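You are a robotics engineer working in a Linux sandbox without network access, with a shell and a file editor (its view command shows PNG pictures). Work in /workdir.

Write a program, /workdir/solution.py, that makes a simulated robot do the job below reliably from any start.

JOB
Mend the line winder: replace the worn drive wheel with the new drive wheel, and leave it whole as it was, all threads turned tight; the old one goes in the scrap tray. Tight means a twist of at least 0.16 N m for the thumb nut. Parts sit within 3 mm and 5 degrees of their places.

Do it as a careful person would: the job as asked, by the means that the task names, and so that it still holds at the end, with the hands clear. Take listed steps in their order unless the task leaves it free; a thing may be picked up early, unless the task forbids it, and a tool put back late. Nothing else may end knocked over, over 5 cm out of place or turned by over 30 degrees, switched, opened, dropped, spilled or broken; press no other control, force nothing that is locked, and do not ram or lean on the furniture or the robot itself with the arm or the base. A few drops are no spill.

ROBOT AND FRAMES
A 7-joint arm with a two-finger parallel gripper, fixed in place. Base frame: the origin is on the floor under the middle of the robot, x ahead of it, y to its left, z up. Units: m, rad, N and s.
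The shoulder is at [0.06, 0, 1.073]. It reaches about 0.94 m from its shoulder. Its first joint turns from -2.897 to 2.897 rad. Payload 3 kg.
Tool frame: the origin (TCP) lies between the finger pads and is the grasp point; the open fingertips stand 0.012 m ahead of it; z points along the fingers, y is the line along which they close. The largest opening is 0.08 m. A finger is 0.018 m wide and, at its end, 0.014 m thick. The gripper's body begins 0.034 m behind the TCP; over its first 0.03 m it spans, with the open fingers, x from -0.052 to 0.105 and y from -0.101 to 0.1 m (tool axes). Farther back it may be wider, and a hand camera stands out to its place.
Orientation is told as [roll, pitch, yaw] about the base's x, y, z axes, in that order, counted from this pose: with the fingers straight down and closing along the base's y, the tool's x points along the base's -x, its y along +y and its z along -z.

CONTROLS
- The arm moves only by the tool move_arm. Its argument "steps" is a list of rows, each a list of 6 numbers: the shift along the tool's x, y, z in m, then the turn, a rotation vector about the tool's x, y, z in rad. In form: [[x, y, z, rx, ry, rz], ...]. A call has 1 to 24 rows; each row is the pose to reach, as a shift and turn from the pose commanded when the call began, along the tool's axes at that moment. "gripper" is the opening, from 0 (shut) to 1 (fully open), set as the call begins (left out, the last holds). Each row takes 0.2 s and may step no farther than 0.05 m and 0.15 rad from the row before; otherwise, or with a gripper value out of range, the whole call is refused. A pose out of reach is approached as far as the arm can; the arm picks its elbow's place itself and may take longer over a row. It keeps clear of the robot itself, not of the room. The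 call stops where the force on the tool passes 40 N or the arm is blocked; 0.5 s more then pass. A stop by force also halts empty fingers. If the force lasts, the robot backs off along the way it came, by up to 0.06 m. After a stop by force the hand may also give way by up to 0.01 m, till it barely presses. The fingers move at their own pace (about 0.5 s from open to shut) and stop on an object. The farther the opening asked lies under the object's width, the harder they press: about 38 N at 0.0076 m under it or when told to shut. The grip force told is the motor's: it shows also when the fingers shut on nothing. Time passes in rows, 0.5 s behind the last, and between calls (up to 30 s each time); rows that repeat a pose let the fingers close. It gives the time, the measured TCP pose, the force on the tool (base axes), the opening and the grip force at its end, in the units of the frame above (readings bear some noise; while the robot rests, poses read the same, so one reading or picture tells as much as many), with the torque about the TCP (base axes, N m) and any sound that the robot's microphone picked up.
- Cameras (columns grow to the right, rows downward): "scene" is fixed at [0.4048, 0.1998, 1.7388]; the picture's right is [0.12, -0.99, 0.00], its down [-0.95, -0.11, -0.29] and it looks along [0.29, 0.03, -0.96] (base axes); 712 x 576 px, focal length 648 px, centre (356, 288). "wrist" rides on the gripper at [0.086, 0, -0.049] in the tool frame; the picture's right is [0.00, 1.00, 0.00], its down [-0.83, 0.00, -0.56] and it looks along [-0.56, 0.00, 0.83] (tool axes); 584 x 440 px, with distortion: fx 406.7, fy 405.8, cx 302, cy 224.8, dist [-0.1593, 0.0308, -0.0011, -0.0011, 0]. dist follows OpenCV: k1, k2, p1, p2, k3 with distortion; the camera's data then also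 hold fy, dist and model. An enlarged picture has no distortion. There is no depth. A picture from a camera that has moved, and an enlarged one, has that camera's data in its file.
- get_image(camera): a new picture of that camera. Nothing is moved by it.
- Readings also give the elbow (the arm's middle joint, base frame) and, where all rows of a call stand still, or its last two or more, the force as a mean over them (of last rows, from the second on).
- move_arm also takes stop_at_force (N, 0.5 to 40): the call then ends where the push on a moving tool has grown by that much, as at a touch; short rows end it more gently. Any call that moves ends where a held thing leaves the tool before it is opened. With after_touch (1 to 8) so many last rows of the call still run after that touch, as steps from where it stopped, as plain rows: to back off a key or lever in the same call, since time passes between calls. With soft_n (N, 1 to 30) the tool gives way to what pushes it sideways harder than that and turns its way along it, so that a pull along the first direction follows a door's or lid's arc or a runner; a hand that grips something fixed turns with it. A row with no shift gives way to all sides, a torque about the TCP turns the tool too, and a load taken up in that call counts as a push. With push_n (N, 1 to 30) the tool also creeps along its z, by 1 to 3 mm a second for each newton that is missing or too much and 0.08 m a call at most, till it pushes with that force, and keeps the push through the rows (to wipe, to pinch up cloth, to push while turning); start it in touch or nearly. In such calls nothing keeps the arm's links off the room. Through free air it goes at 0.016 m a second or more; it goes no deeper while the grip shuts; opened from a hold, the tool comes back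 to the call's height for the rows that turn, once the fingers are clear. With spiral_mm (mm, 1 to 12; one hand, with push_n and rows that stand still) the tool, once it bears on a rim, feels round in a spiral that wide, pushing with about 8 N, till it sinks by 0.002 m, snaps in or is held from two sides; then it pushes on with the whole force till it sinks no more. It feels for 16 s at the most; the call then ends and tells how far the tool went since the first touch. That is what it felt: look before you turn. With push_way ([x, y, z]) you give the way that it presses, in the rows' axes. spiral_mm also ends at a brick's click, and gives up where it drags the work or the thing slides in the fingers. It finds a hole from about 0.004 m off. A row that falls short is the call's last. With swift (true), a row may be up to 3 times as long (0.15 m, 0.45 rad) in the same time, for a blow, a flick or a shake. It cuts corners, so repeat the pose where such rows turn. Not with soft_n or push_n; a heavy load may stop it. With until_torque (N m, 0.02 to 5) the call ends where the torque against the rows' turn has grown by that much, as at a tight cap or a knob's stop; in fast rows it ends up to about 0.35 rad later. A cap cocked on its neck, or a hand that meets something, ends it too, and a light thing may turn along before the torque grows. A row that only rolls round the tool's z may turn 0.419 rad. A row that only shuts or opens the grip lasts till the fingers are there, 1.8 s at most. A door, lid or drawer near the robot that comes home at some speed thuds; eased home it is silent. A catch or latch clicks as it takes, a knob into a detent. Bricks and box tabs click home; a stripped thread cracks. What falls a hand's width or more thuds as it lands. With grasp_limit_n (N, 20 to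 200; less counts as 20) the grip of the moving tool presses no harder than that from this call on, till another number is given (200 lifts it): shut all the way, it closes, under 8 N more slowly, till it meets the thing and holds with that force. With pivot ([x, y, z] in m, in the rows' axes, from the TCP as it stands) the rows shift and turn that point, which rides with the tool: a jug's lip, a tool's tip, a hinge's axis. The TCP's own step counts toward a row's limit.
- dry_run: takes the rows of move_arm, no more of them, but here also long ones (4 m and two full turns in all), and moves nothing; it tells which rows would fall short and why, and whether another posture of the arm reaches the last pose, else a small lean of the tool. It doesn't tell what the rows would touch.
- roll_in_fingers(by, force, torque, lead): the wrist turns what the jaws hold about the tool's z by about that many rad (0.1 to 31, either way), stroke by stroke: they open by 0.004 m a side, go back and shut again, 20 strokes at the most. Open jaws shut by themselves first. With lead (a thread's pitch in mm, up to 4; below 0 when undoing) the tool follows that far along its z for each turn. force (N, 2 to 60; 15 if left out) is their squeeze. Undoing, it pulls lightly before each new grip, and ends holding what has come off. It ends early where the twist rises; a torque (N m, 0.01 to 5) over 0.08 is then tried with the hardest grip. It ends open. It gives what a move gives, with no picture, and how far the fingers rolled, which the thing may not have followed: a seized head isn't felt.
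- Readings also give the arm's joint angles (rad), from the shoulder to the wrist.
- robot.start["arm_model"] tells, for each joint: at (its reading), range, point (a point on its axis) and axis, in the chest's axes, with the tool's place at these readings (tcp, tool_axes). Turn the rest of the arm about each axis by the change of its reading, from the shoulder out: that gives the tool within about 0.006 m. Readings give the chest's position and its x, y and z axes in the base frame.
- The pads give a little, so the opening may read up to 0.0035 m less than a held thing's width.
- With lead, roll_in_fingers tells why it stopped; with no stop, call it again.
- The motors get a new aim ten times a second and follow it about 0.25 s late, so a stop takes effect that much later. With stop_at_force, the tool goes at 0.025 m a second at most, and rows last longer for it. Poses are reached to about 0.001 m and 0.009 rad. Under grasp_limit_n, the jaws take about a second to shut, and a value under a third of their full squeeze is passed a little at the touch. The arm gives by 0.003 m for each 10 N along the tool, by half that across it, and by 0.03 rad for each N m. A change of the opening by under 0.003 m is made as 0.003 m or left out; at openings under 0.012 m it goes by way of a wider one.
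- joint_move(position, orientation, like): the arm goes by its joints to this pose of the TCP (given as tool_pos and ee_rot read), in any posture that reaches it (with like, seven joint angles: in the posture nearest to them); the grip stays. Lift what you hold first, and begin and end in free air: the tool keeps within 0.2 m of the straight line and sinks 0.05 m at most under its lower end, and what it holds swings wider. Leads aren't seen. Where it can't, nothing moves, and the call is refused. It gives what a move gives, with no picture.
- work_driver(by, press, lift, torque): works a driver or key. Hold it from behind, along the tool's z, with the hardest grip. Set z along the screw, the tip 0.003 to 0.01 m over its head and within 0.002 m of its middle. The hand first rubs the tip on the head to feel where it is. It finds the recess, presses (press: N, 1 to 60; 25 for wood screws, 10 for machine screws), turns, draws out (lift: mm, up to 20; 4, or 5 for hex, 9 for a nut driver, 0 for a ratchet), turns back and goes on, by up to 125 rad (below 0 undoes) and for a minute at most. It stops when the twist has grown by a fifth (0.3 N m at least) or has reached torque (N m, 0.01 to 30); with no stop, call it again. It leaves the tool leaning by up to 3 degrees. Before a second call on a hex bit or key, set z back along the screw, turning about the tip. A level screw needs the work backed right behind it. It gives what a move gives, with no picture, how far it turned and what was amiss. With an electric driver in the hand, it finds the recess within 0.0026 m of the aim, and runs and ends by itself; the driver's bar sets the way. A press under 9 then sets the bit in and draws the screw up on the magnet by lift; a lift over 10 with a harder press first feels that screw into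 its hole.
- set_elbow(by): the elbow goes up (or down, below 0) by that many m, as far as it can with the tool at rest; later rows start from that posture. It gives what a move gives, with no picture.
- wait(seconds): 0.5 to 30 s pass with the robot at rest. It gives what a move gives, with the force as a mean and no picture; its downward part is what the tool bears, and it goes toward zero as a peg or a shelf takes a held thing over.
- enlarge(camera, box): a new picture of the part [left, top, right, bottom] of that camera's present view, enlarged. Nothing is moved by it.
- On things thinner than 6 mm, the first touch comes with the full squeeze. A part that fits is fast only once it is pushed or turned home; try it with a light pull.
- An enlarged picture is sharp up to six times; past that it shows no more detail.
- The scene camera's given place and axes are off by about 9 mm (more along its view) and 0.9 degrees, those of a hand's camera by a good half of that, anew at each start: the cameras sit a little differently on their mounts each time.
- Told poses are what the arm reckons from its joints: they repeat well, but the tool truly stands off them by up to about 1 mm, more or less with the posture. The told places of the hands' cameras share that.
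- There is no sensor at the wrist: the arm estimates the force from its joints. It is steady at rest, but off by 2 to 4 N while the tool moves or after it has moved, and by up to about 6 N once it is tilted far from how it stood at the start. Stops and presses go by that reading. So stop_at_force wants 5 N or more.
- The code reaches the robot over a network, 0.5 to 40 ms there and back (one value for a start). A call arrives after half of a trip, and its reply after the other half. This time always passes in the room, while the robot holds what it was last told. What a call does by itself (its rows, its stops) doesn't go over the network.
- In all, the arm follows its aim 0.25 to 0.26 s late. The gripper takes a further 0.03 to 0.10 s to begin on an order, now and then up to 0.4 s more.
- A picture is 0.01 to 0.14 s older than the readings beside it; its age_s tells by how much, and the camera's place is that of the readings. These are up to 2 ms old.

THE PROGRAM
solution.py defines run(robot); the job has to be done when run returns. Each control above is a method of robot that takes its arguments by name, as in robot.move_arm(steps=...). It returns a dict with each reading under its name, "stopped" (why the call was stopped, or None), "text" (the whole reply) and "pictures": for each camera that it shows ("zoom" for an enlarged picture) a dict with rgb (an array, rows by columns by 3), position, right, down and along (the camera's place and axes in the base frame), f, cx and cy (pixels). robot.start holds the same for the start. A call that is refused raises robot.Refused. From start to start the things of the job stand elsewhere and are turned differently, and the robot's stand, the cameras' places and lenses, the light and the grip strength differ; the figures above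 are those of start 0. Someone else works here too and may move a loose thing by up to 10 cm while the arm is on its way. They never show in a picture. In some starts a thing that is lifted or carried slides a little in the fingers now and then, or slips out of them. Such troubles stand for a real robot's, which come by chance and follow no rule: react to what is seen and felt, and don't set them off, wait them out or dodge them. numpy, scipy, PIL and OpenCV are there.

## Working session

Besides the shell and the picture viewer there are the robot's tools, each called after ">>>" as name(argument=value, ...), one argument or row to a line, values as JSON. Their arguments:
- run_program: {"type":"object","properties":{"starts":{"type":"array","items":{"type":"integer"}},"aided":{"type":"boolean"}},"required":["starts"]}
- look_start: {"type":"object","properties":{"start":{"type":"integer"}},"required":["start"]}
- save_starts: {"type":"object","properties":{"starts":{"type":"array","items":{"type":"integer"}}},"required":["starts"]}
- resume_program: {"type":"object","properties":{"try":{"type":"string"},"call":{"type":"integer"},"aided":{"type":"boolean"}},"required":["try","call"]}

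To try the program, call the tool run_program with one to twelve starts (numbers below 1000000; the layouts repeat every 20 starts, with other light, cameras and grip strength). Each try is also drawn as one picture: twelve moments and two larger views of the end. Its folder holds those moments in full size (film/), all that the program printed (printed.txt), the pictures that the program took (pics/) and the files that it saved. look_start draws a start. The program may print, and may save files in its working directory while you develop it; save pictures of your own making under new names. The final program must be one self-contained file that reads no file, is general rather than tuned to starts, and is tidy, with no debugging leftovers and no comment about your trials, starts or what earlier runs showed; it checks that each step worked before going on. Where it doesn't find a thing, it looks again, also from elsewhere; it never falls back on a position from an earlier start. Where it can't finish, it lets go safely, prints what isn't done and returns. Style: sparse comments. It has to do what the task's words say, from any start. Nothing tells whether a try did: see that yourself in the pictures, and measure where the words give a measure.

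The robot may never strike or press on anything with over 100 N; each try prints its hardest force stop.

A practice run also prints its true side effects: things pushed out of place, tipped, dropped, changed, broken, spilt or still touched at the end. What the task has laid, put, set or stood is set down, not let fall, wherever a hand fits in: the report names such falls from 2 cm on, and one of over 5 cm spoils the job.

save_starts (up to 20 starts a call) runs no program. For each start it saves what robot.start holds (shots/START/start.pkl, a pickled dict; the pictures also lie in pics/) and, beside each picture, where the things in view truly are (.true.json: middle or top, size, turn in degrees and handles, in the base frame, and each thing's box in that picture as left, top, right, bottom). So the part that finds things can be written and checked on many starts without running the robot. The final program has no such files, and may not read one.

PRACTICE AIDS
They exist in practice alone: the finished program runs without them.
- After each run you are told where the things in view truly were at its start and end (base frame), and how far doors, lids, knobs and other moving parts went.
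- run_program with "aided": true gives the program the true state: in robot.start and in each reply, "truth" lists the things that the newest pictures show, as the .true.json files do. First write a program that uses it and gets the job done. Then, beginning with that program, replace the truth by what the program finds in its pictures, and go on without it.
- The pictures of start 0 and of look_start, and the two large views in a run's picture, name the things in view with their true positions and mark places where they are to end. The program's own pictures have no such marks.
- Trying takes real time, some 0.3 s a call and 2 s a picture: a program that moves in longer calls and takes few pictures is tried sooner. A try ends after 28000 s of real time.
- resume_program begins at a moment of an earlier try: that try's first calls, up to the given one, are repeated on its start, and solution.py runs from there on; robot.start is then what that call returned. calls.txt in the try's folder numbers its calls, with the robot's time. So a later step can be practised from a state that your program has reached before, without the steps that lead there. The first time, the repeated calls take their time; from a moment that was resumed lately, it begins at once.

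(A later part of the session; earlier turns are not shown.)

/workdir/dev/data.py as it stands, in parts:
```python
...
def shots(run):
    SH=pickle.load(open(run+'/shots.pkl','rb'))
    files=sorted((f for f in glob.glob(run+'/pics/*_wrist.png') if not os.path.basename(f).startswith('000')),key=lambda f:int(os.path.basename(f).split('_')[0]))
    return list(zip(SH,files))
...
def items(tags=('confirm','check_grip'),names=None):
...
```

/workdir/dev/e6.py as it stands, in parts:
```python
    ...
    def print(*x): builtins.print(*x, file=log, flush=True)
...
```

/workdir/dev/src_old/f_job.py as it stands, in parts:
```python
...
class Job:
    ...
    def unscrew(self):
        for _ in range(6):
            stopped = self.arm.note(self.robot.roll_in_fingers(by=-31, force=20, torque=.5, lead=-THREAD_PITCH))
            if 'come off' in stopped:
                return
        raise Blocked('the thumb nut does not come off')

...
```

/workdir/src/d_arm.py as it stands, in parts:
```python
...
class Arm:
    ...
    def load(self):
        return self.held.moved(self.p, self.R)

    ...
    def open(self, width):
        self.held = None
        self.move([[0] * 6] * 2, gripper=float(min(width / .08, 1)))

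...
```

>>> run_program(
  starts=[200,202,203,205,206,207,209,210,211,212,214,217],
  aided=true,
)

```text
start 200: the program ran to its end; ended at 732 s after 361 calls; force stops 0; side effects: none; picture: runs/022_start200/film.png
truly, at the start (base frame, m): new drive wheel middle [0.895, 0.111, 0.753], turned -135.0 degrees; wound spool middle [0.739, 0.301, 0.821], turned -45.0 degrees; clamp disc middle [0.739, 0.301, 0.852], turned -45.0 degrees; thumb nut middle [0.739, 0.301, 0.865], turned -45.0 degrees; worn drive wheel middle [0.739, 0.301, 0.783], turned -45.0 degrees; scrap top [0.502, 0.495, 0.744], turned -45.0 degrees
truly, at the end (base frame, m): new drive wheel middle [0.739, 0.3, 0.783], turned -59.0 degrees; wound spool middle [0.738, 0.301, 0.821], turned 3.0 degrees; clamp disc middle [0.739, 0.301, 0.852], turned -84.0 degrees; thumb nut middle [0.739, 0.301, 0.873], turned -100.0 degrees; worn drive wheel middle [0.502, 0.495, 0.757], turned -53.0 degrees; scrap top [0.502, 0.495, 0.744], turned -45.0 degrees; leaflet middle [0.877, 0.602, 0.873], turned -35.0 degrees; scrap tray middle [0.502, 0.495, 0.752], turned -45.0 degrees
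truly, parts that move: brown mailer left inner wall turns from 90 (shut) to 0 (open) degrees: -0 at the start, -0 to -0 on the way, -0 at the end
Trying again: test drop.
Trying again: test drop.
Trying again: test drop.
Trying again: test drop.
The line winder is mended.

start 202: the program ran to its end; ended at 723 s after 404 calls; force stops 0; side effects: lw worn was dropped, not set down; lw nut was dropped, not set down; lw wheel was dropped, not set down; picture: runs/022_start202/film.png
truly, at the start (base frame, m): new drive wheel middle [0.876, 0.099, 0.753], turned 3.0 degrees; wound spool middle [0.81, 0.23, 0.821], turned -45.0 degrees; clamp disc middle [0.81, 0.23, 0.852], turned -45.0 degrees; thumb nut middle [0.81, 0.23, 0.865], turned -45.0 degrees; worn drive wheel middle [0.81, 0.23, 0.783], turned -45.0 degrees; scrap top [0.573, 0.424, 0.744], turned -45.0 degrees
truly, at the end (base frame, m): new drive wheel middle [0.809, 0.229, 0.783], turned -10.0 degrees; wound spool middle [0.81, 0.23, 0.821], turned 17.0 degrees; clamp disc middle [0.81, 0.23, 0.852], turned 62.0 degrees; thumb nut middle [0.81, 0.23, 0.873], turned -75.0 degrees; worn drive wheel middle [0.572, 0.425, 0.757], turned -72.0 degrees; scrap top [0.573, 0.425, 0.744], turned -45.0 degrees; leaflet middle [0.921, 0.492, 0.873], turned -51.0 degrees; scrap tray middle [0.573, 0.425, 0.752], turned -45.0 degrees
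truly, parts that move: brown mailer left inner wall turns from 90 (shut) to 0 (open) degrees: -0 at the start, -0 to -0 on the way, -0 at the end
Trying again: test drop.
Trying again: test drop.
Trying again: test drop.
Trying again: test drop.
The line winder is mended.

start 203: the program ran to its end; ended at 750 s after 454 calls; force stops 0; side effects: lw nut was dropped, not set down; lw wheel was dropped, not set down; picture: runs/022_start203/film.png
truly, at the start (base frame, m): new drive wheel middle [0.477, 0.551, 0.753], turned -114.0 degrees; wound spool middle [0.315, 0.583, 0.821], turned -45.0 degrees; clamp disc middle [0.315, 0.583, 0.852], turned -45.0 degrees; thumb nut middle [0.315, 0.583, 0.865], turned -45.0 degrees; worn drive wheel middle [0.315, 0.583, 0.783], turned -45.0 degrees; scrap top [0.078, 0.778, 0.744], turned -45.0 degrees
truly, at the end (base frame, m): new drive wheel middle [0.315, 0.583, 0.783], turned -138.0 degrees; wound spool middle [0.314, 0.584, 0.821], turned 24.0 degrees; clamp disc middle [0.314, 0.583, 0.852], turned 31.0 degrees; thumb nut middle [0.315, 0.583, 0.873], turned -130.0 degrees; worn drive wheel middle [0.078, 0.778, 0.757], turned -20.0 degrees; scrap top [0.078, 0.778, 0.744], turned -45.0 degrees; leaflet middle [0.35, 0.854, 0.873], turned -39.0 degrees; scrap tray middle [0.078, 0.778, 0.752], turned -45.0 degrees
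truly, parts that move: brown mailer left inner wall turns from 90 (shut) to 0 (open) degrees: -0 at the start, -0 to -0 on the way, -0 at the end
Trying again: test drop.
Trying again: test drop.
Trying again: test drop.
Trying again: test drop.
The line winder is mended.

start 205: the program ran to its end; ended at 736 s after 406 calls; force stops 0; side effects: lw wheel was dropped, not set down; lw nut was dropped, not set down; lw worn was dropped, not set down; picture: runs/022_start205/film.png
truly, at the start (base frame, m): new drive wheel middle [0.757, 0.164, 0.753], turned -57.0 degrees; wound spool middle [0.668, 0.23, 0.821], turned -45.0 degrees; clamp disc middle [0.668, 0.23, 0.852], turned -45.0 degrees; thumb nut middle [0.668, 0.23, 0.865], turned -45.0 degrees; worn drive wheel middle [0.668, 0.23, 0.783], turned -45.0 degrees; scrap top [0.431, 0.424, 0.744], turned -45.0 degrees; scrap tray middle [0.431, 0.424, 0.752], turned -45.0 degrees
truly, at the end (base frame, m): new drive wheel middle [0.668, 0.23, 0.783], turned -46.0 degrees; wound spool middle [0.669, 0.23, 0.821], turned 31.0 degrees; clamp disc middle [0.668, 0.23, 0.852], turned 52.0 degrees; thumb nut middle [0.668, 0.23, 0.873], turned -147.0 degrees; worn drive wheel middle [0.432, 0.424, 0.757], turned -69.0 degrees; scrap top [0.431, 0.423, 0.744], turned -45.0 degrees; leaflet middle [0.886, 0.408, 0.873], turned -60.0 degrees; scrap tray middle [0.431, 0.423, 0.752], turned -45.0 degrees
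Trying again: test drop.
Trying again: the worn drive wheel slipped from the fingers.
Trying again: test drop.
Trying again: test drop.
Trying again: test drop.
The line winder is mended.

start 206: the program ran to its end; ended at 730 s after 405 calls; force stops 0; side effects: none; picture: runs/022_start206/film.png
truly, at the start (base frame, m): new drive wheel middle [0.811, -0.008, 0.753], turned -60.0 degrees; wound spool middle [0.81, 0.159, 0.821], turned -45.0 degrees; clamp disc middle [0.81, 0.159, 0.852], turned -45.0 degrees; thumb nut middle [0.81, 0.159, 0.865], turned -45.0 degrees; worn drive wheel middle [0.81, 0.159, 0.783], turned -45.0 degrees; scrap top [0.573, 0.354, 0.744], turned -45.0 degrees; scrap tray middle [0.573, 0.354, 0.752], turned -45.0 degrees
truly, at the end (base frame, m): new drive wheel middle [0.809, 0.159, 0.783], turned -50.0 degrees; wound spool middle [0.81, 0.159, 0.821], turned -12.0 degrees; clamp disc middle [0.81, 0.159, 0.852], turned -67.0 degrees; thumb nut middle [0.81, 0.159, 0.873], turned 149.0 degrees; worn drive wheel middle [0.573, 0.353, 0.757], turned -56.0 degrees; leaflet middle [0.914, 0.483, 0.873], turned -52.0 degrees; scrap tray middle [0.573, 0.354, 0.752], turned -45.0 degrees
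truly, parts that move: brown mailer left inner wall turns from 90 (shut) to 0 (open) degrees: -0 at the start, -0 to -0 on the way, -0 at the end; brown mailer left wall top turns from 90 (shut) to 0 (open) degrees: -0 at the start, -0 to -0 on the way, -0 at the end; brown mailer left outer wall turns from 90 (shut) to 0 (open) degrees: -0 at the start, -0 to -0 on the way, -0 at the end; brown mailer left back ear turns from 90 (shut) to 0 (open) degrees: 0 at the start, 0 to 0 on the way, 0 at the end
Trying again: test drop.
Trying again: test drop.
Trying again: test drop.
Trying again: test drop.
The line winder is mended.

start 207: the program ran to its end; ended at 294 s after 78 calls; force stops 0; side effects: none; picture: runs/022_start207/film.png
truly, at the start (base frame, m): new drive wheel middle [0.925, 0.076, 0.753], turned 43.0 degrees; wound spool middle [0.774, 0.194, 0.821], turned -45.0 degrees; clamp disc middle [0.774, 0.194, 0.852], turned -45.0 degrees; thumb nut middle [0.774, 0.194, 0.865], turned -45.0 degrees; worn drive wheel middle [0.774, 0.194, 0.783], turned -45.0 degrees; scrap top [0.537, 0.389, 0.744], turned -45.0 degrees
truly, at the end (base frame, m): new drive wheel middle [0.925, 0.076, 0.753], turned 43.0 degrees; wound spool middle [0.774, 0.194, 0.821], turned -45.0 degrees; clamp disc middle [0.774, 0.195, 0.852], turned -45.0 degrees; worn drive wheel middle [0.774, 0.194, 0.783], turned -45.0 degrees; scrap top [0.537, 0.389, 0.744], turned -45.0 degrees; leaflet middle [0.988, 0.448, 0.873], turned -30.0 degrees; scrap tray middle [0.537, 0.389, 0.752], turned -45.0 degrees
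truly, parts that move: brown mailer left inner wall turns from 90 (shut) to 0 (open) degrees: -0 at the start, -0 to -0 on the way, -0 at the end; brown mailer left wall top turns from 90 (shut) to 0 (open) degrees: -0 at the start, -0 to -0 on the way, -0 at the end; brown mailer left outer wall turns from 90 (shut) to 0 (open) degrees: -0 at the start, -0 to -0 on the way, -0 at the end; brown mailer left front ear turns from 90 (shut) to 0 (open) degrees: -0 at the start, -0 to -0 on the way, -0 at the end; brown mailer left back ear turns from 90 (shut) to 0 (open) degrees: 0 at the start, 0 to 0 on the way, 0 at the end; brown mailer front wall turns from 90 (shut) to 0 (open) degrees: -0 at the start, -0 to -0 on the way, -0 at the end; brown mailer left lid wing turns from 90 (shut) to 0 (open) degrees: 0 at the start, 0 to 0 on the way, 0 at the end
Trying again: test drop.
Giving up: the thumb nut was not found. Not done: take the thumb nut off, take the clamp disc off, take the wound spool off, scrap the worn drive wheel, put the new drive wheel on, put the wound spool on, put the clamp disc on, turn the thumb nut tight.

start 209: the program ran to its end; ended at 714 s after 371 calls; force stops 0; side effects: none; picture: runs/022_start209/film.png
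truly, at the start (base frame, m): new drive wheel middle [0.706, 0.045, 0.753], turned 13.0 degrees; wound spool middle [0.704, 0.194, 0.821], turned -45.0 degrees; clamp disc middle [0.704, 0.194, 0.852], turned -45.0 degrees; thumb nut middle [0.704, 0.194, 0.865], turned -45.0 degrees; worn drive wheel middle [0.704, 0.194, 0.783], turned -45.0 degrees; scrap top [0.467, 0.389, 0.744], turned -45.0 degrees; scrap tray middle [0.467, 0.389, 0.752], turned -45.0 degrees
truly, at the end (base frame, m): new drive wheel middle [0.703, 0.195, 0.783], turned -111.0 degrees; wound spool middle [0.703, 0.195, 0.821], turned -27.0 degrees; clamp disc middle [0.704, 0.194, 0.852], turned 44.0 degrees; thumb nut middle [0.704, 0.194, 0.873], turned 151.0 degrees; worn drive wheel middle [0.467, 0.39, 0.757], turned -66.0 degrees; scrap top [0.466, 0.388, 0.744], turned -45.0 degrees; leaflet middle [0.913, 0.471, 0.873], turned -37.0 degrees; scrap tray middle [0.466, 0.388, 0.752], turned -45.0 degrees
truly, parts that move: brown mailer left inner wall turns from 90 (shut) to 0 (open) degrees: -0 at the start, -0 to -0 on the way, -0 at the end; brown mailer left wall top turns from 90 (shut) to 0 (open) degrees: -0 at the start, -0 to -0 on the way, -0 at the end
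Trying again: test drop.
Trying again: the thumb nut is not where it was.
Trying again: test drop.
Trying again: test drop.
Trying again: test drop.
The line winder is mended.

start 210: the program ran to its end; ended at 864 s after 401 calls; force stops 0; side effects: none; picture: runs/022_start210/film.png
truly, at the start (base frame, m): new drive wheel middle [0.806, 0.105, 0.753], turned 119.0 degrees; wound spool middle [0.633, 0.194, 0.821], turned -45.0 degrees; clamp disc middle [0.633, 0.194, 0.852], turned -45.0 degrees; thumb nut middle [0.633, 0.194, 0.865], turned -45.0 degrees; worn drive wheel middle [0.633, 0.194, 0.783], turned -45.0 degrees; scrap top [0.396, 0.389, 0.744], turned -45.0 degrees; scrap tray middle [0.396, 0.389, 0.752], turned -45.0 degrees
truly, at the end (base frame, m): new drive wheel middle [0.632, 0.194, 0.783], turned -17.0 degrees; wound spool middle [0.633, 0.195, 0.821], turned -65.0 degrees; clamp disc middle [0.633, 0.195, 0.852], turned -32.0 degrees; thumb nut middle [0.633, 0.194, 0.873], turned -31.0 degrees; worn drive wheel middle [0.396, 0.389, 0.757], turned -24.0 degrees; leaflet middle [0.724, 0.539, 0.873], turned -30.0 degrees; scrap tray middle [0.396, 0.389, 0.752], turned -45.0 degrees
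Trying again: test drop.
Trying again: the thumb nut sticks on the spindle.
Trying again: test drop.
Trying again: test drop.
Trying again: the clamp disc is not where it was.
Trying again: test drop.
The line winder is mended.

start 211: the program ran to its end; ended at 507 s after 228 calls; force stops 0; side effects: lw wheel is still touched; picture: runs/022_start211/film.png
truly, at the start (base frame, m): new drive wheel middle [0.856, 0.107, 0.753], turned 142.0 degrees; wound spool middle [0.739, 0.23, 0.821], turned -45.0 degrees; clamp disc middle [0.739, 0.23, 0.852], turned -45.0 degrees; thumb nut middle [0.739, 0.23, 0.865], turned -45.0 degrees; worn drive wheel middle [0.739, 0.23, 0.783], turned -45.0 degrees; scrap top [0.502, 0.424, 0.744], turned -45.0 degrees; scrap tray middle [0.502, 0.424, 0.752], turned -45.0 degrees
truly, at the end (base frame, m): wound spool middle [0.668, 0.144, 0.765], turned 107.0 degrees; clamp disc middle [0.825, 0.188, 0.746], turned -35.0 degrees; thumb nut middle [0.768, 0.131, 0.747], turned 118.0 degrees; worn drive wheel middle [0.502, 0.425, 0.757], turned -89.0 degrees; scrap top [0.502, 0.424, 0.744], turned -45.0 degrees; leaflet middle [0.788, 0.499, 0.873], turned -46.0 degrees
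truly, parts that move: brown mailer left inner wall turns from 90 (shut) to 0 (open) degrees: -0 at the start, -0 to -0 on the way, -0 at the end; brown mailer left wall top turns from 90 (shut) to 0 (open) degrees: -0 at the start, -0 to -0 on the way, -0 at the end; brown mailer left outer wall turns from 90 (shut) to 0 (open) degrees: -0 at the start, -0 to -0 on the way, -0 at the end; brown mailer left front ear turns from 90 (shut) to 0 (open) degrees: -0 at the start, -0 to -0 on the way, -0 at the end
Trying again: test drop.
Trying again: test drop.
Trying again: test drop.
Giving up: the new drive wheel was not found. Not done: put the new drive wheel on, put the wound spool on, put the clamp disc on, turn the thumb nut tight.

start 212: the program ran to its end; ended at 750 s after 418 calls; force stops 0; side effects: none; picture: runs/022_start212/film.png
truly, at the start (base frame, m): new drive wheel middle [0.687, 0.102, 0.753], turned -167.0 degrees; wound spool middle [0.739, 0.23, 0.821], turned -45.0 degrees; clamp disc middle [0.739, 0.23, 0.852], turned -45.0 degrees; thumb nut middle [0.739, 0.23, 0.865], turned -45.0 degrees; worn drive wheel middle [0.739, 0.23, 0.783], turned -45.0 degrees; scrap top [0.502, 0.424, 0.744], turned -45.0 degrees
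truly, at the end (base frame, m): new drive wheel middle [0.739, 0.23, 0.783], turned -168.0 degrees; wound spool middle [0.739, 0.23, 0.821], turned -86.0 degrees; clamp disc middle [0.739, 0.23, 0.852], turned -8.0 degrees; thumb nut middle [0.739, 0.23, 0.873], turned -177.0 degrees; worn drive wheel middle [0.502, 0.424, 0.757], turned -30.0 degrees; scrap top [0.502, 0.425, 0.744], turned -45.0 degrees; leaflet middle [0.838, 0.572, 0.873], turned -64.0 degrees; scrap tray middle [0.502, 0.425, 0.752], turned -45.0 degrees
truly, parts that move: brown mailer left inner wall turns from 90 (shut) to 0 (open) degrees: -0 at the start, -0 to -0 on the way, -0 at the end; brown mailer left wall top turns from 90 (shut) to 0 (open) degrees: -0 at the start, -0 to -0 on the way, -0 at the end
Trying again: test drop.
Trying again: the thumb nut slipped from the fingers.
Trying again: the worn drive wheel slipped from the fingers.
Trying again: test drop.
Trying again: test drop.
Trying again: the wound spool is not where it was.
Trying again: test drop.
The line winder is mended.

start 214: the program ran to its end; ended at 288 s after 74 calls; force stops 0; side effects: none; picture: runs/022_start214/film.png
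truly, at the start (base frame, m): new drive wheel middle [0.776, 0.028, 0.753], turned 34.0 degrees; wound spool middle [0.704, 0.194, 0.821], turned -45.0 degrees; clamp disc middle [0.704, 0.194, 0.852], turned -45.0 degrees; thumb nut middle [0.704, 0.194, 0.865], turned -45.0 degrees; worn drive wheel middle [0.704, 0.194, 0.783], turned -45.0 degrees; scrap top [0.467, 0.389, 0.744], turned -45.0 degrees; scrap tray middle [0.467, 0.389, 0.752], turned -45.0 degrees
truly, at the end (base frame, m): new drive wheel middle [0.777, 0.024, 0.753], turned 30.0 degrees; wound spool middle [0.704, 0.194, 0.821], turned -45.0 degrees; clamp disc middle [0.704, 0.194, 0.852], turned -45.0 degrees; worn drive wheel middle [0.704, 0.194, 0.783], turned -45.0 degrees; leaflet middle [0.807, 0.412, 0.873], turned -29.0 degrees
truly, parts that move: brown mailer left inner wall turns from 90 (shut) to 0 (open) degrees: -0 at the start, -0 to -0 on the way, -0 at the end; brown mailer left wall top turns from 90 (shut) to 0 (open) degrees: -0 at the start, -0 to -0 on the way, -0 at the end; brown mailer left outer wall turns from 90 (shut) to 0 (open) degrees: -0 at the start, -0 to -0 on the way, -0 at the end; brown mailer left back ear turns from 90 (shut) to 0 (open) degrees: -0 at the start, -0 to -0 on the way, -0 at the end; brown mailer left lid wing turns from 90 (shut) to 0 (open) degrees: 0 at the start, 0 to 0 on the way, 0 at the end; brown mailer back wall turns from 90 (shut) to 0 (open) degrees: 0 at the start, 0 to 0 on the way, 0 at the end; brown mailer lid turns from 90 (shut) to 0 (open) degrees: 0 at the start, 0 to 0 on the way, 0 at the end; brown mailer left front ear turns from 90 (shut) to 0 (open) degrees: -0 at the start, -0 to -0 on the way, -0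 at the end
Trying again: test drop.
Giving up: the thumb nut was not found. Not done: take the thumb nut off, take the clamp disc off, take the wound spool off, scrap the worn drive wheel, put the new drive wheel on, put the wound spool on, put the clamp disc on, turn the thumb nut tight.

start 217: the program ran to its end; ended at 787 s after 399 calls; force stops 0; side effects: lw scrap was dropped, not set down; picture: runs/022_start217/film.png
truly, at the start (base frame, m): new drive wheel middle [0.684, 0.12, 0.753], turned 175.0 degrees; wound spool middle [0.704, 0.265, 0.821], turned -45.0 degrees; clamp disc middle [0.704, 0.265, 0.852], turned -45.0 degrees; thumb nut middle [0.704, 0.265, 0.865], turned -45.0 degrees; worn drive wheel middle [0.704, 0.265, 0.783], turned -45.0 degrees; scrap top [0.467, 0.46, 0.744], turned -45.0 degrees
truly, at the end (base frame, m): new drive wheel middle [0.703, 0.265, 0.783], turned -18.0 degrees; wound spool middle [0.703, 0.265, 0.821], turned 11.0 degrees; clamp disc middle [0.703, 0.265, 0.852], turned -22.0 degrees; thumb nut middle [0.704, 0.265, 0.873], turned 175.0 degrees; worn drive wheel middle [0.441, 0.471, 0.757], turned -142.0 degrees; scrap top [0.427, 0.451, 0.744], turned -39.0 degrees; leaflet middle [0.806, 0.471, 0.873], turned -33.0 degrees; scrap tray middle [0.427, 0.451, 0.752], turned -39.0 degrees
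truly, parts that move: brown mailer left inner wall turns from 90 (shut) to 0 (open) degrees: -0 at the start, -0 to -0 on the way, -0 at the end; brown mailer left wall top turns from 90 (shut) to 0 (open) degrees: -0 at the start, -0 to -0 on the way, -0 at the end; brown mailer left outer wall turns from 90 (shut) to 0 (open) degrees: -0 at the start, -0 to -0 on the way, -0 at the end; brown mailer left back ear turns from 90 (shut) to 0 (open) degrees: 0 at the start, 0 to 0 on the way, 0 at the end; brown mailer left lid wing turns from 90 (shut) to 0 (open) degrees: 0 at the start, 0 to 0 on the way, 0 at the end; brown mailer left front ear turns from 90 (shut) to 0 (open) degrees: -0 at the start, -0 to -0 on the way, -0 at the end
Trying again: test drop.
Trying again: test drop.
Trying again: there is no place to set the worn drive wheel down.
Trying again: test drop.
Trying again: test drop.
The line winder is mended.
```

```bash
cd /workdir; cat > dev/where.py <<'E'
import pickle,sys
for a in sys.argv[1:]:
    r,n=a.split(':'); S=pickle.load(open('runs/'+r+'/shots.pkl','rb'))
    print(r,[(s['call'],t['centre'],t.get('tilt')) for s in S[-14:] for k,t in s['truth'].items() if k.startswith(n)])
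E
python dev/where.py 022_start207:thumb 022_start214:thumb 022_start211:new; for s in 207 214 211; do grep DROP runs/022_start$s/log.txt | tail -1 | cut -c1-150; done
python - <<'E'
from PIL import Image
import glob
ims=[]
for s in (207,214,211):
    f=sorted(glob.glob('/workdir/runs/022_start%d/film/*'%s)); print(f[-4:])
    im=Image.open('/workdir/runs/022_start%d/film.png'%s); ims.append(im.crop((70,600,570,1000)))
W=Image.new('RGB',(1500,400))
for i,im in enumerate(ims): W.paste(im,(500*i,0))
W.save('/workdir/pics/a.png')
E
F() { sed 's/stopped: //; s/the force on the tool changed by as much as was asked.*/TOUCH/; s/; the commanded pose.*//; s/ T \[[^]]*\]//' | grep -v -E "candidates|examine [a-z]|back_off" | cut -c1-175; }
n=$(grep -n "DROP ('worn" runs/022_start217/log.txt | head -1 | cut -d: -f1); sed -n "$((n)),$((n+45))p" runs/022_start217/log.txt | F
```

```text
022_start207 [(21, [0.774, 0.194, 0.865], 0), (25, [0.774, 0.194, 0.865], 0), (29, [0.774, 0.194, 0.865], 0), (41, [0.774, 0.195, 0.897], 0), (49, [1.109, -0.34, 0.758], 90), (52, [1.109, -0.34, 0.758], 90), (55, [1.109, -0.34, 0.758], 90), (59, [1.109, -0.34, 0.758], 90), (63, [1.109, -0.34, 0.758], 90), (67, [1.109, -0.34, 0.758], 90), (70, [1.109, -0.34, 0.758], 90), (73, [1.109, -0.34, 0.758], 90), (74, [1.109, -0.34, 0.758], 90), (77, [1.109, -0.34, 0.758], 90)]
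022_start214 [(21, [0.704, 0.194, 0.865], 0), (25, [0.704, 0.194, 0.865], 0), (27, [0.704, 0.194, 0.865], 0), (38, [0.703, 0.194, 0.896], 0), (46, [1.568, -0.322, 0.755], 90), (49, [1.575, -0.327, 0.755], 90), (52, [1.575, -0.327, 0.755], 90), (56, [1.575, -0.327, 0.755], 90), (59, [1.575, -0.327, 0.755], 90), (63, [1.575, -0.327, 0.755], 90), (66, [1.575, -0.327, 0.755], 90), (69, [1.575, -0.327, 0.755], 90), (70, [1.575, -0.327, 0.755], 90), (73, [1.575, -0.327, 0.755], 90)]
022_start211 [(174, [0.856, 0.107, 0.753], 0), (182, [0.856, 0.107, 0.753], 0), (185, [0.856, 0.107, 0.753], 0), (190, [0.856, 0.107, 0.753], 0), (194, [0.856, 0.107, 0.753], 0), (200, [0.856, 0.107, 0.777], 0), (208, [0.109, -0.007, 0.154], 177), (211, [0.109, -0.008, 0.154], 177), (214, [0.109, -0.007, 0.154], 177), (217, [0.109, -0.008, 0.154], 177), (220, [0.109, -0.008, 0.154], 177), (223, [0.109, -0.008, 0.154], 177), (224, [0.109, -0.008, 0.154], 177), (227, [0.109, -0.008, 0.154], 177)]
  243 #44    DROP ('thumb nut', False) from [0.783 0.163 0.897] rel spindle [0.008 -0.032 0.157] tilt 0
  241 #41    DROP ('thumb nut', False) from [0.724 0.122 0.897] rel spindle [0.021 -0.072 0.156] tilt 0
  479 #203    DROP ('new drive wheel', True) from [0.826 0.120 0.923] rel spindle [0.087 -0.110 0.183] tilt 43
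['/workdir/runs/022_start207/film/08_238s.png', '/workdir/runs/022_start207/film/09_251s.png', '/workdir/runs/022_start207/film/10_281s.png', '/workdir/runs/022_start207/film/11_294s.png']
['/workdir/runs/022_start214/film/08_234s.png', '/workdir/runs/022_start214/film/09_262s.png', '/workdir/runs/022_start214/film/10_277s.png', '/workdir/runs/022_start214/film/11_288s.png']
['/workdir/runs/022_start211/film/08_355s.png', '/workdir/runs/022_start211/film/09_395s.png', '/workdir/runs/022_start211/film/10_463s.png', '/workdir/runs/022_start211/film/11_507s.png']
  424 #148    DROP ('worn drive wheel', False) from [0.693 0.273 0.902] rel spindle [-0.010 0.007 0.162] tilt 0
  426 #149    ! move_arm [0.6652, 0.2974, 0.922] [-0.007, 0.754, 2.009] F [-0.6, -1.2, -2.3] w 0.0528 ['heard: thud']
  426 #149  scrap RAISED Slipped test drop
  427 #150  search worn drive wheel
  438 #160      match -> (0.7559, worn [0.6710 0.2896 0.7990] tilt 180 err[-1.0 1.6 -0.0] ttilt 180)
  438 #160    examine -> (0.7567, worn [0.6710 0.2896 0.7975] tilt 180 err[-1.0 1.6 -1.5] ttilt 180)
  438 #160  search -> worn [0.6710 0.2896 0.7975] tilt 180 err[-1.0 1.6 -1.5] ttilt 180
  438 #160  look_for_tray
  444 #163    find_tray -> True
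  444 #163  pick worn [0.6710 0.2896 0.7975] tilt 180 err[-1.0 1.6 -1.5] ttilt 180
  444 #164    plan_grip -> ([0.670 0.289 0.804 0.262 -0.733 -0.000], 0.0470, 0.0690, False)
  449 #167    match -> (0.3142, worn [0.6735 0.2898 0.7975] tilt 180 err[1.5 1.8 -1.5] ttilt 180)
  452 #170    match -> (0.4007, worn [0.6729 0.2899 0.7975] tilt 179 err[0.9 1.9 -1.5] ttilt 180)
  457 #174    match -> (0.6508, worn [0.6722 0.2899 0.8226] tilt 179 err[0.2 0.9 -1.4] ttilt 180)
  457 #174  scrap
  457 #174  scrap RAISED Obstructed there is no place to set the worn drive wheel down
  461 #175  park
  476 #180    ! move_arm [0.7587, 0.0205, 0.7648] [-0.004, 1.009, -1.583] F [0.7, -2.0, -0.6] w 0.0473 ["stopped in row 9: TOUCH
  477 #181    ! move_arm [0.7587, 0.0204, 0.7648] [-0.004, 1.009, -1.583] F [1.1, -1.8, -0.6] w 0.0473 ["stopped in row 3: TOUCH
  477 #181    lower -> -0.0003
  480 #183  search worn drive wheel
  489 #192      match -> (0.5402, worn [0.7685 0.0201 0.7635] tilt 90 err[-0.5 -8.9 -0.5] ttilt 90)
  489 #192    examine -> (0.6313, worn [0.7686 0.0302 0.7635] tilt 90 err[-0.4 1.2 -0.5] ttilt 90)
  489 #192  search -> worn [0.7686 0.0302 0.7635] tilt 90 err[-0.4 1.2 -0.5] ttilt 90
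  489 #192  look_for_tray
  499 #196    find_tray -> True
  499 #196  pick worn [0.7686 0.0302 0.7635] tilt 90 err[-0.4 1.2 -0.5] ttilt 90
  499 #197    plan_grip -> ([0.769 0.026 0.765 -1.580 -0.524 0.000], 0.0470, 0.0690, False)
  509 #201    match -> (0.8215, worn [0.7680 0.0300 0.7635] tilt 90 err[-1.0 1.0 -0.5] ttilt 90)
  514 #205    match -> (0.8067, worn [0.7684 0.0295 0.7635] tilt 90 err[-0.6 0.5 -0.5] ttilt 90)
  519 #210    match -> (0.7518, worn [0.7681 0.0294 0.7877] tilt 90 err[-0.9 0.4 -0.3] ttilt 90)
  519 #210  scrap
  537 #216    ! move_arm [0.4628, 0.4617, 0.7583] [-0.002, 0.873, 2.269] F [-0.9, -0.3, -0.1] w 0.047 ["stopped in row 9: TOUCH
  538 #217    ! move_arm [0.4627, 0.4616, 0.7583] [-0.002, 0.873, 2.269] F [-1.1, -0.3, 0.4] w 0.047 ["stopped in row 3: TOUCH
  538 #217    lower -> 0.0001
  545 #219  search worn drive wheel
  548 #221    ! move_arm [0.4483, 0.4751, 0.9827] [-0.002, 0.525, 2.444] F [0.3, -1.2, -0.8] w 0.069 ['heard: thud']
  554 #228      match -> (0.7151, worn [0.4391 0.4714 0.7569] tilt 0 err[-1.9 0.4 -0.1] ttilt 0)
```

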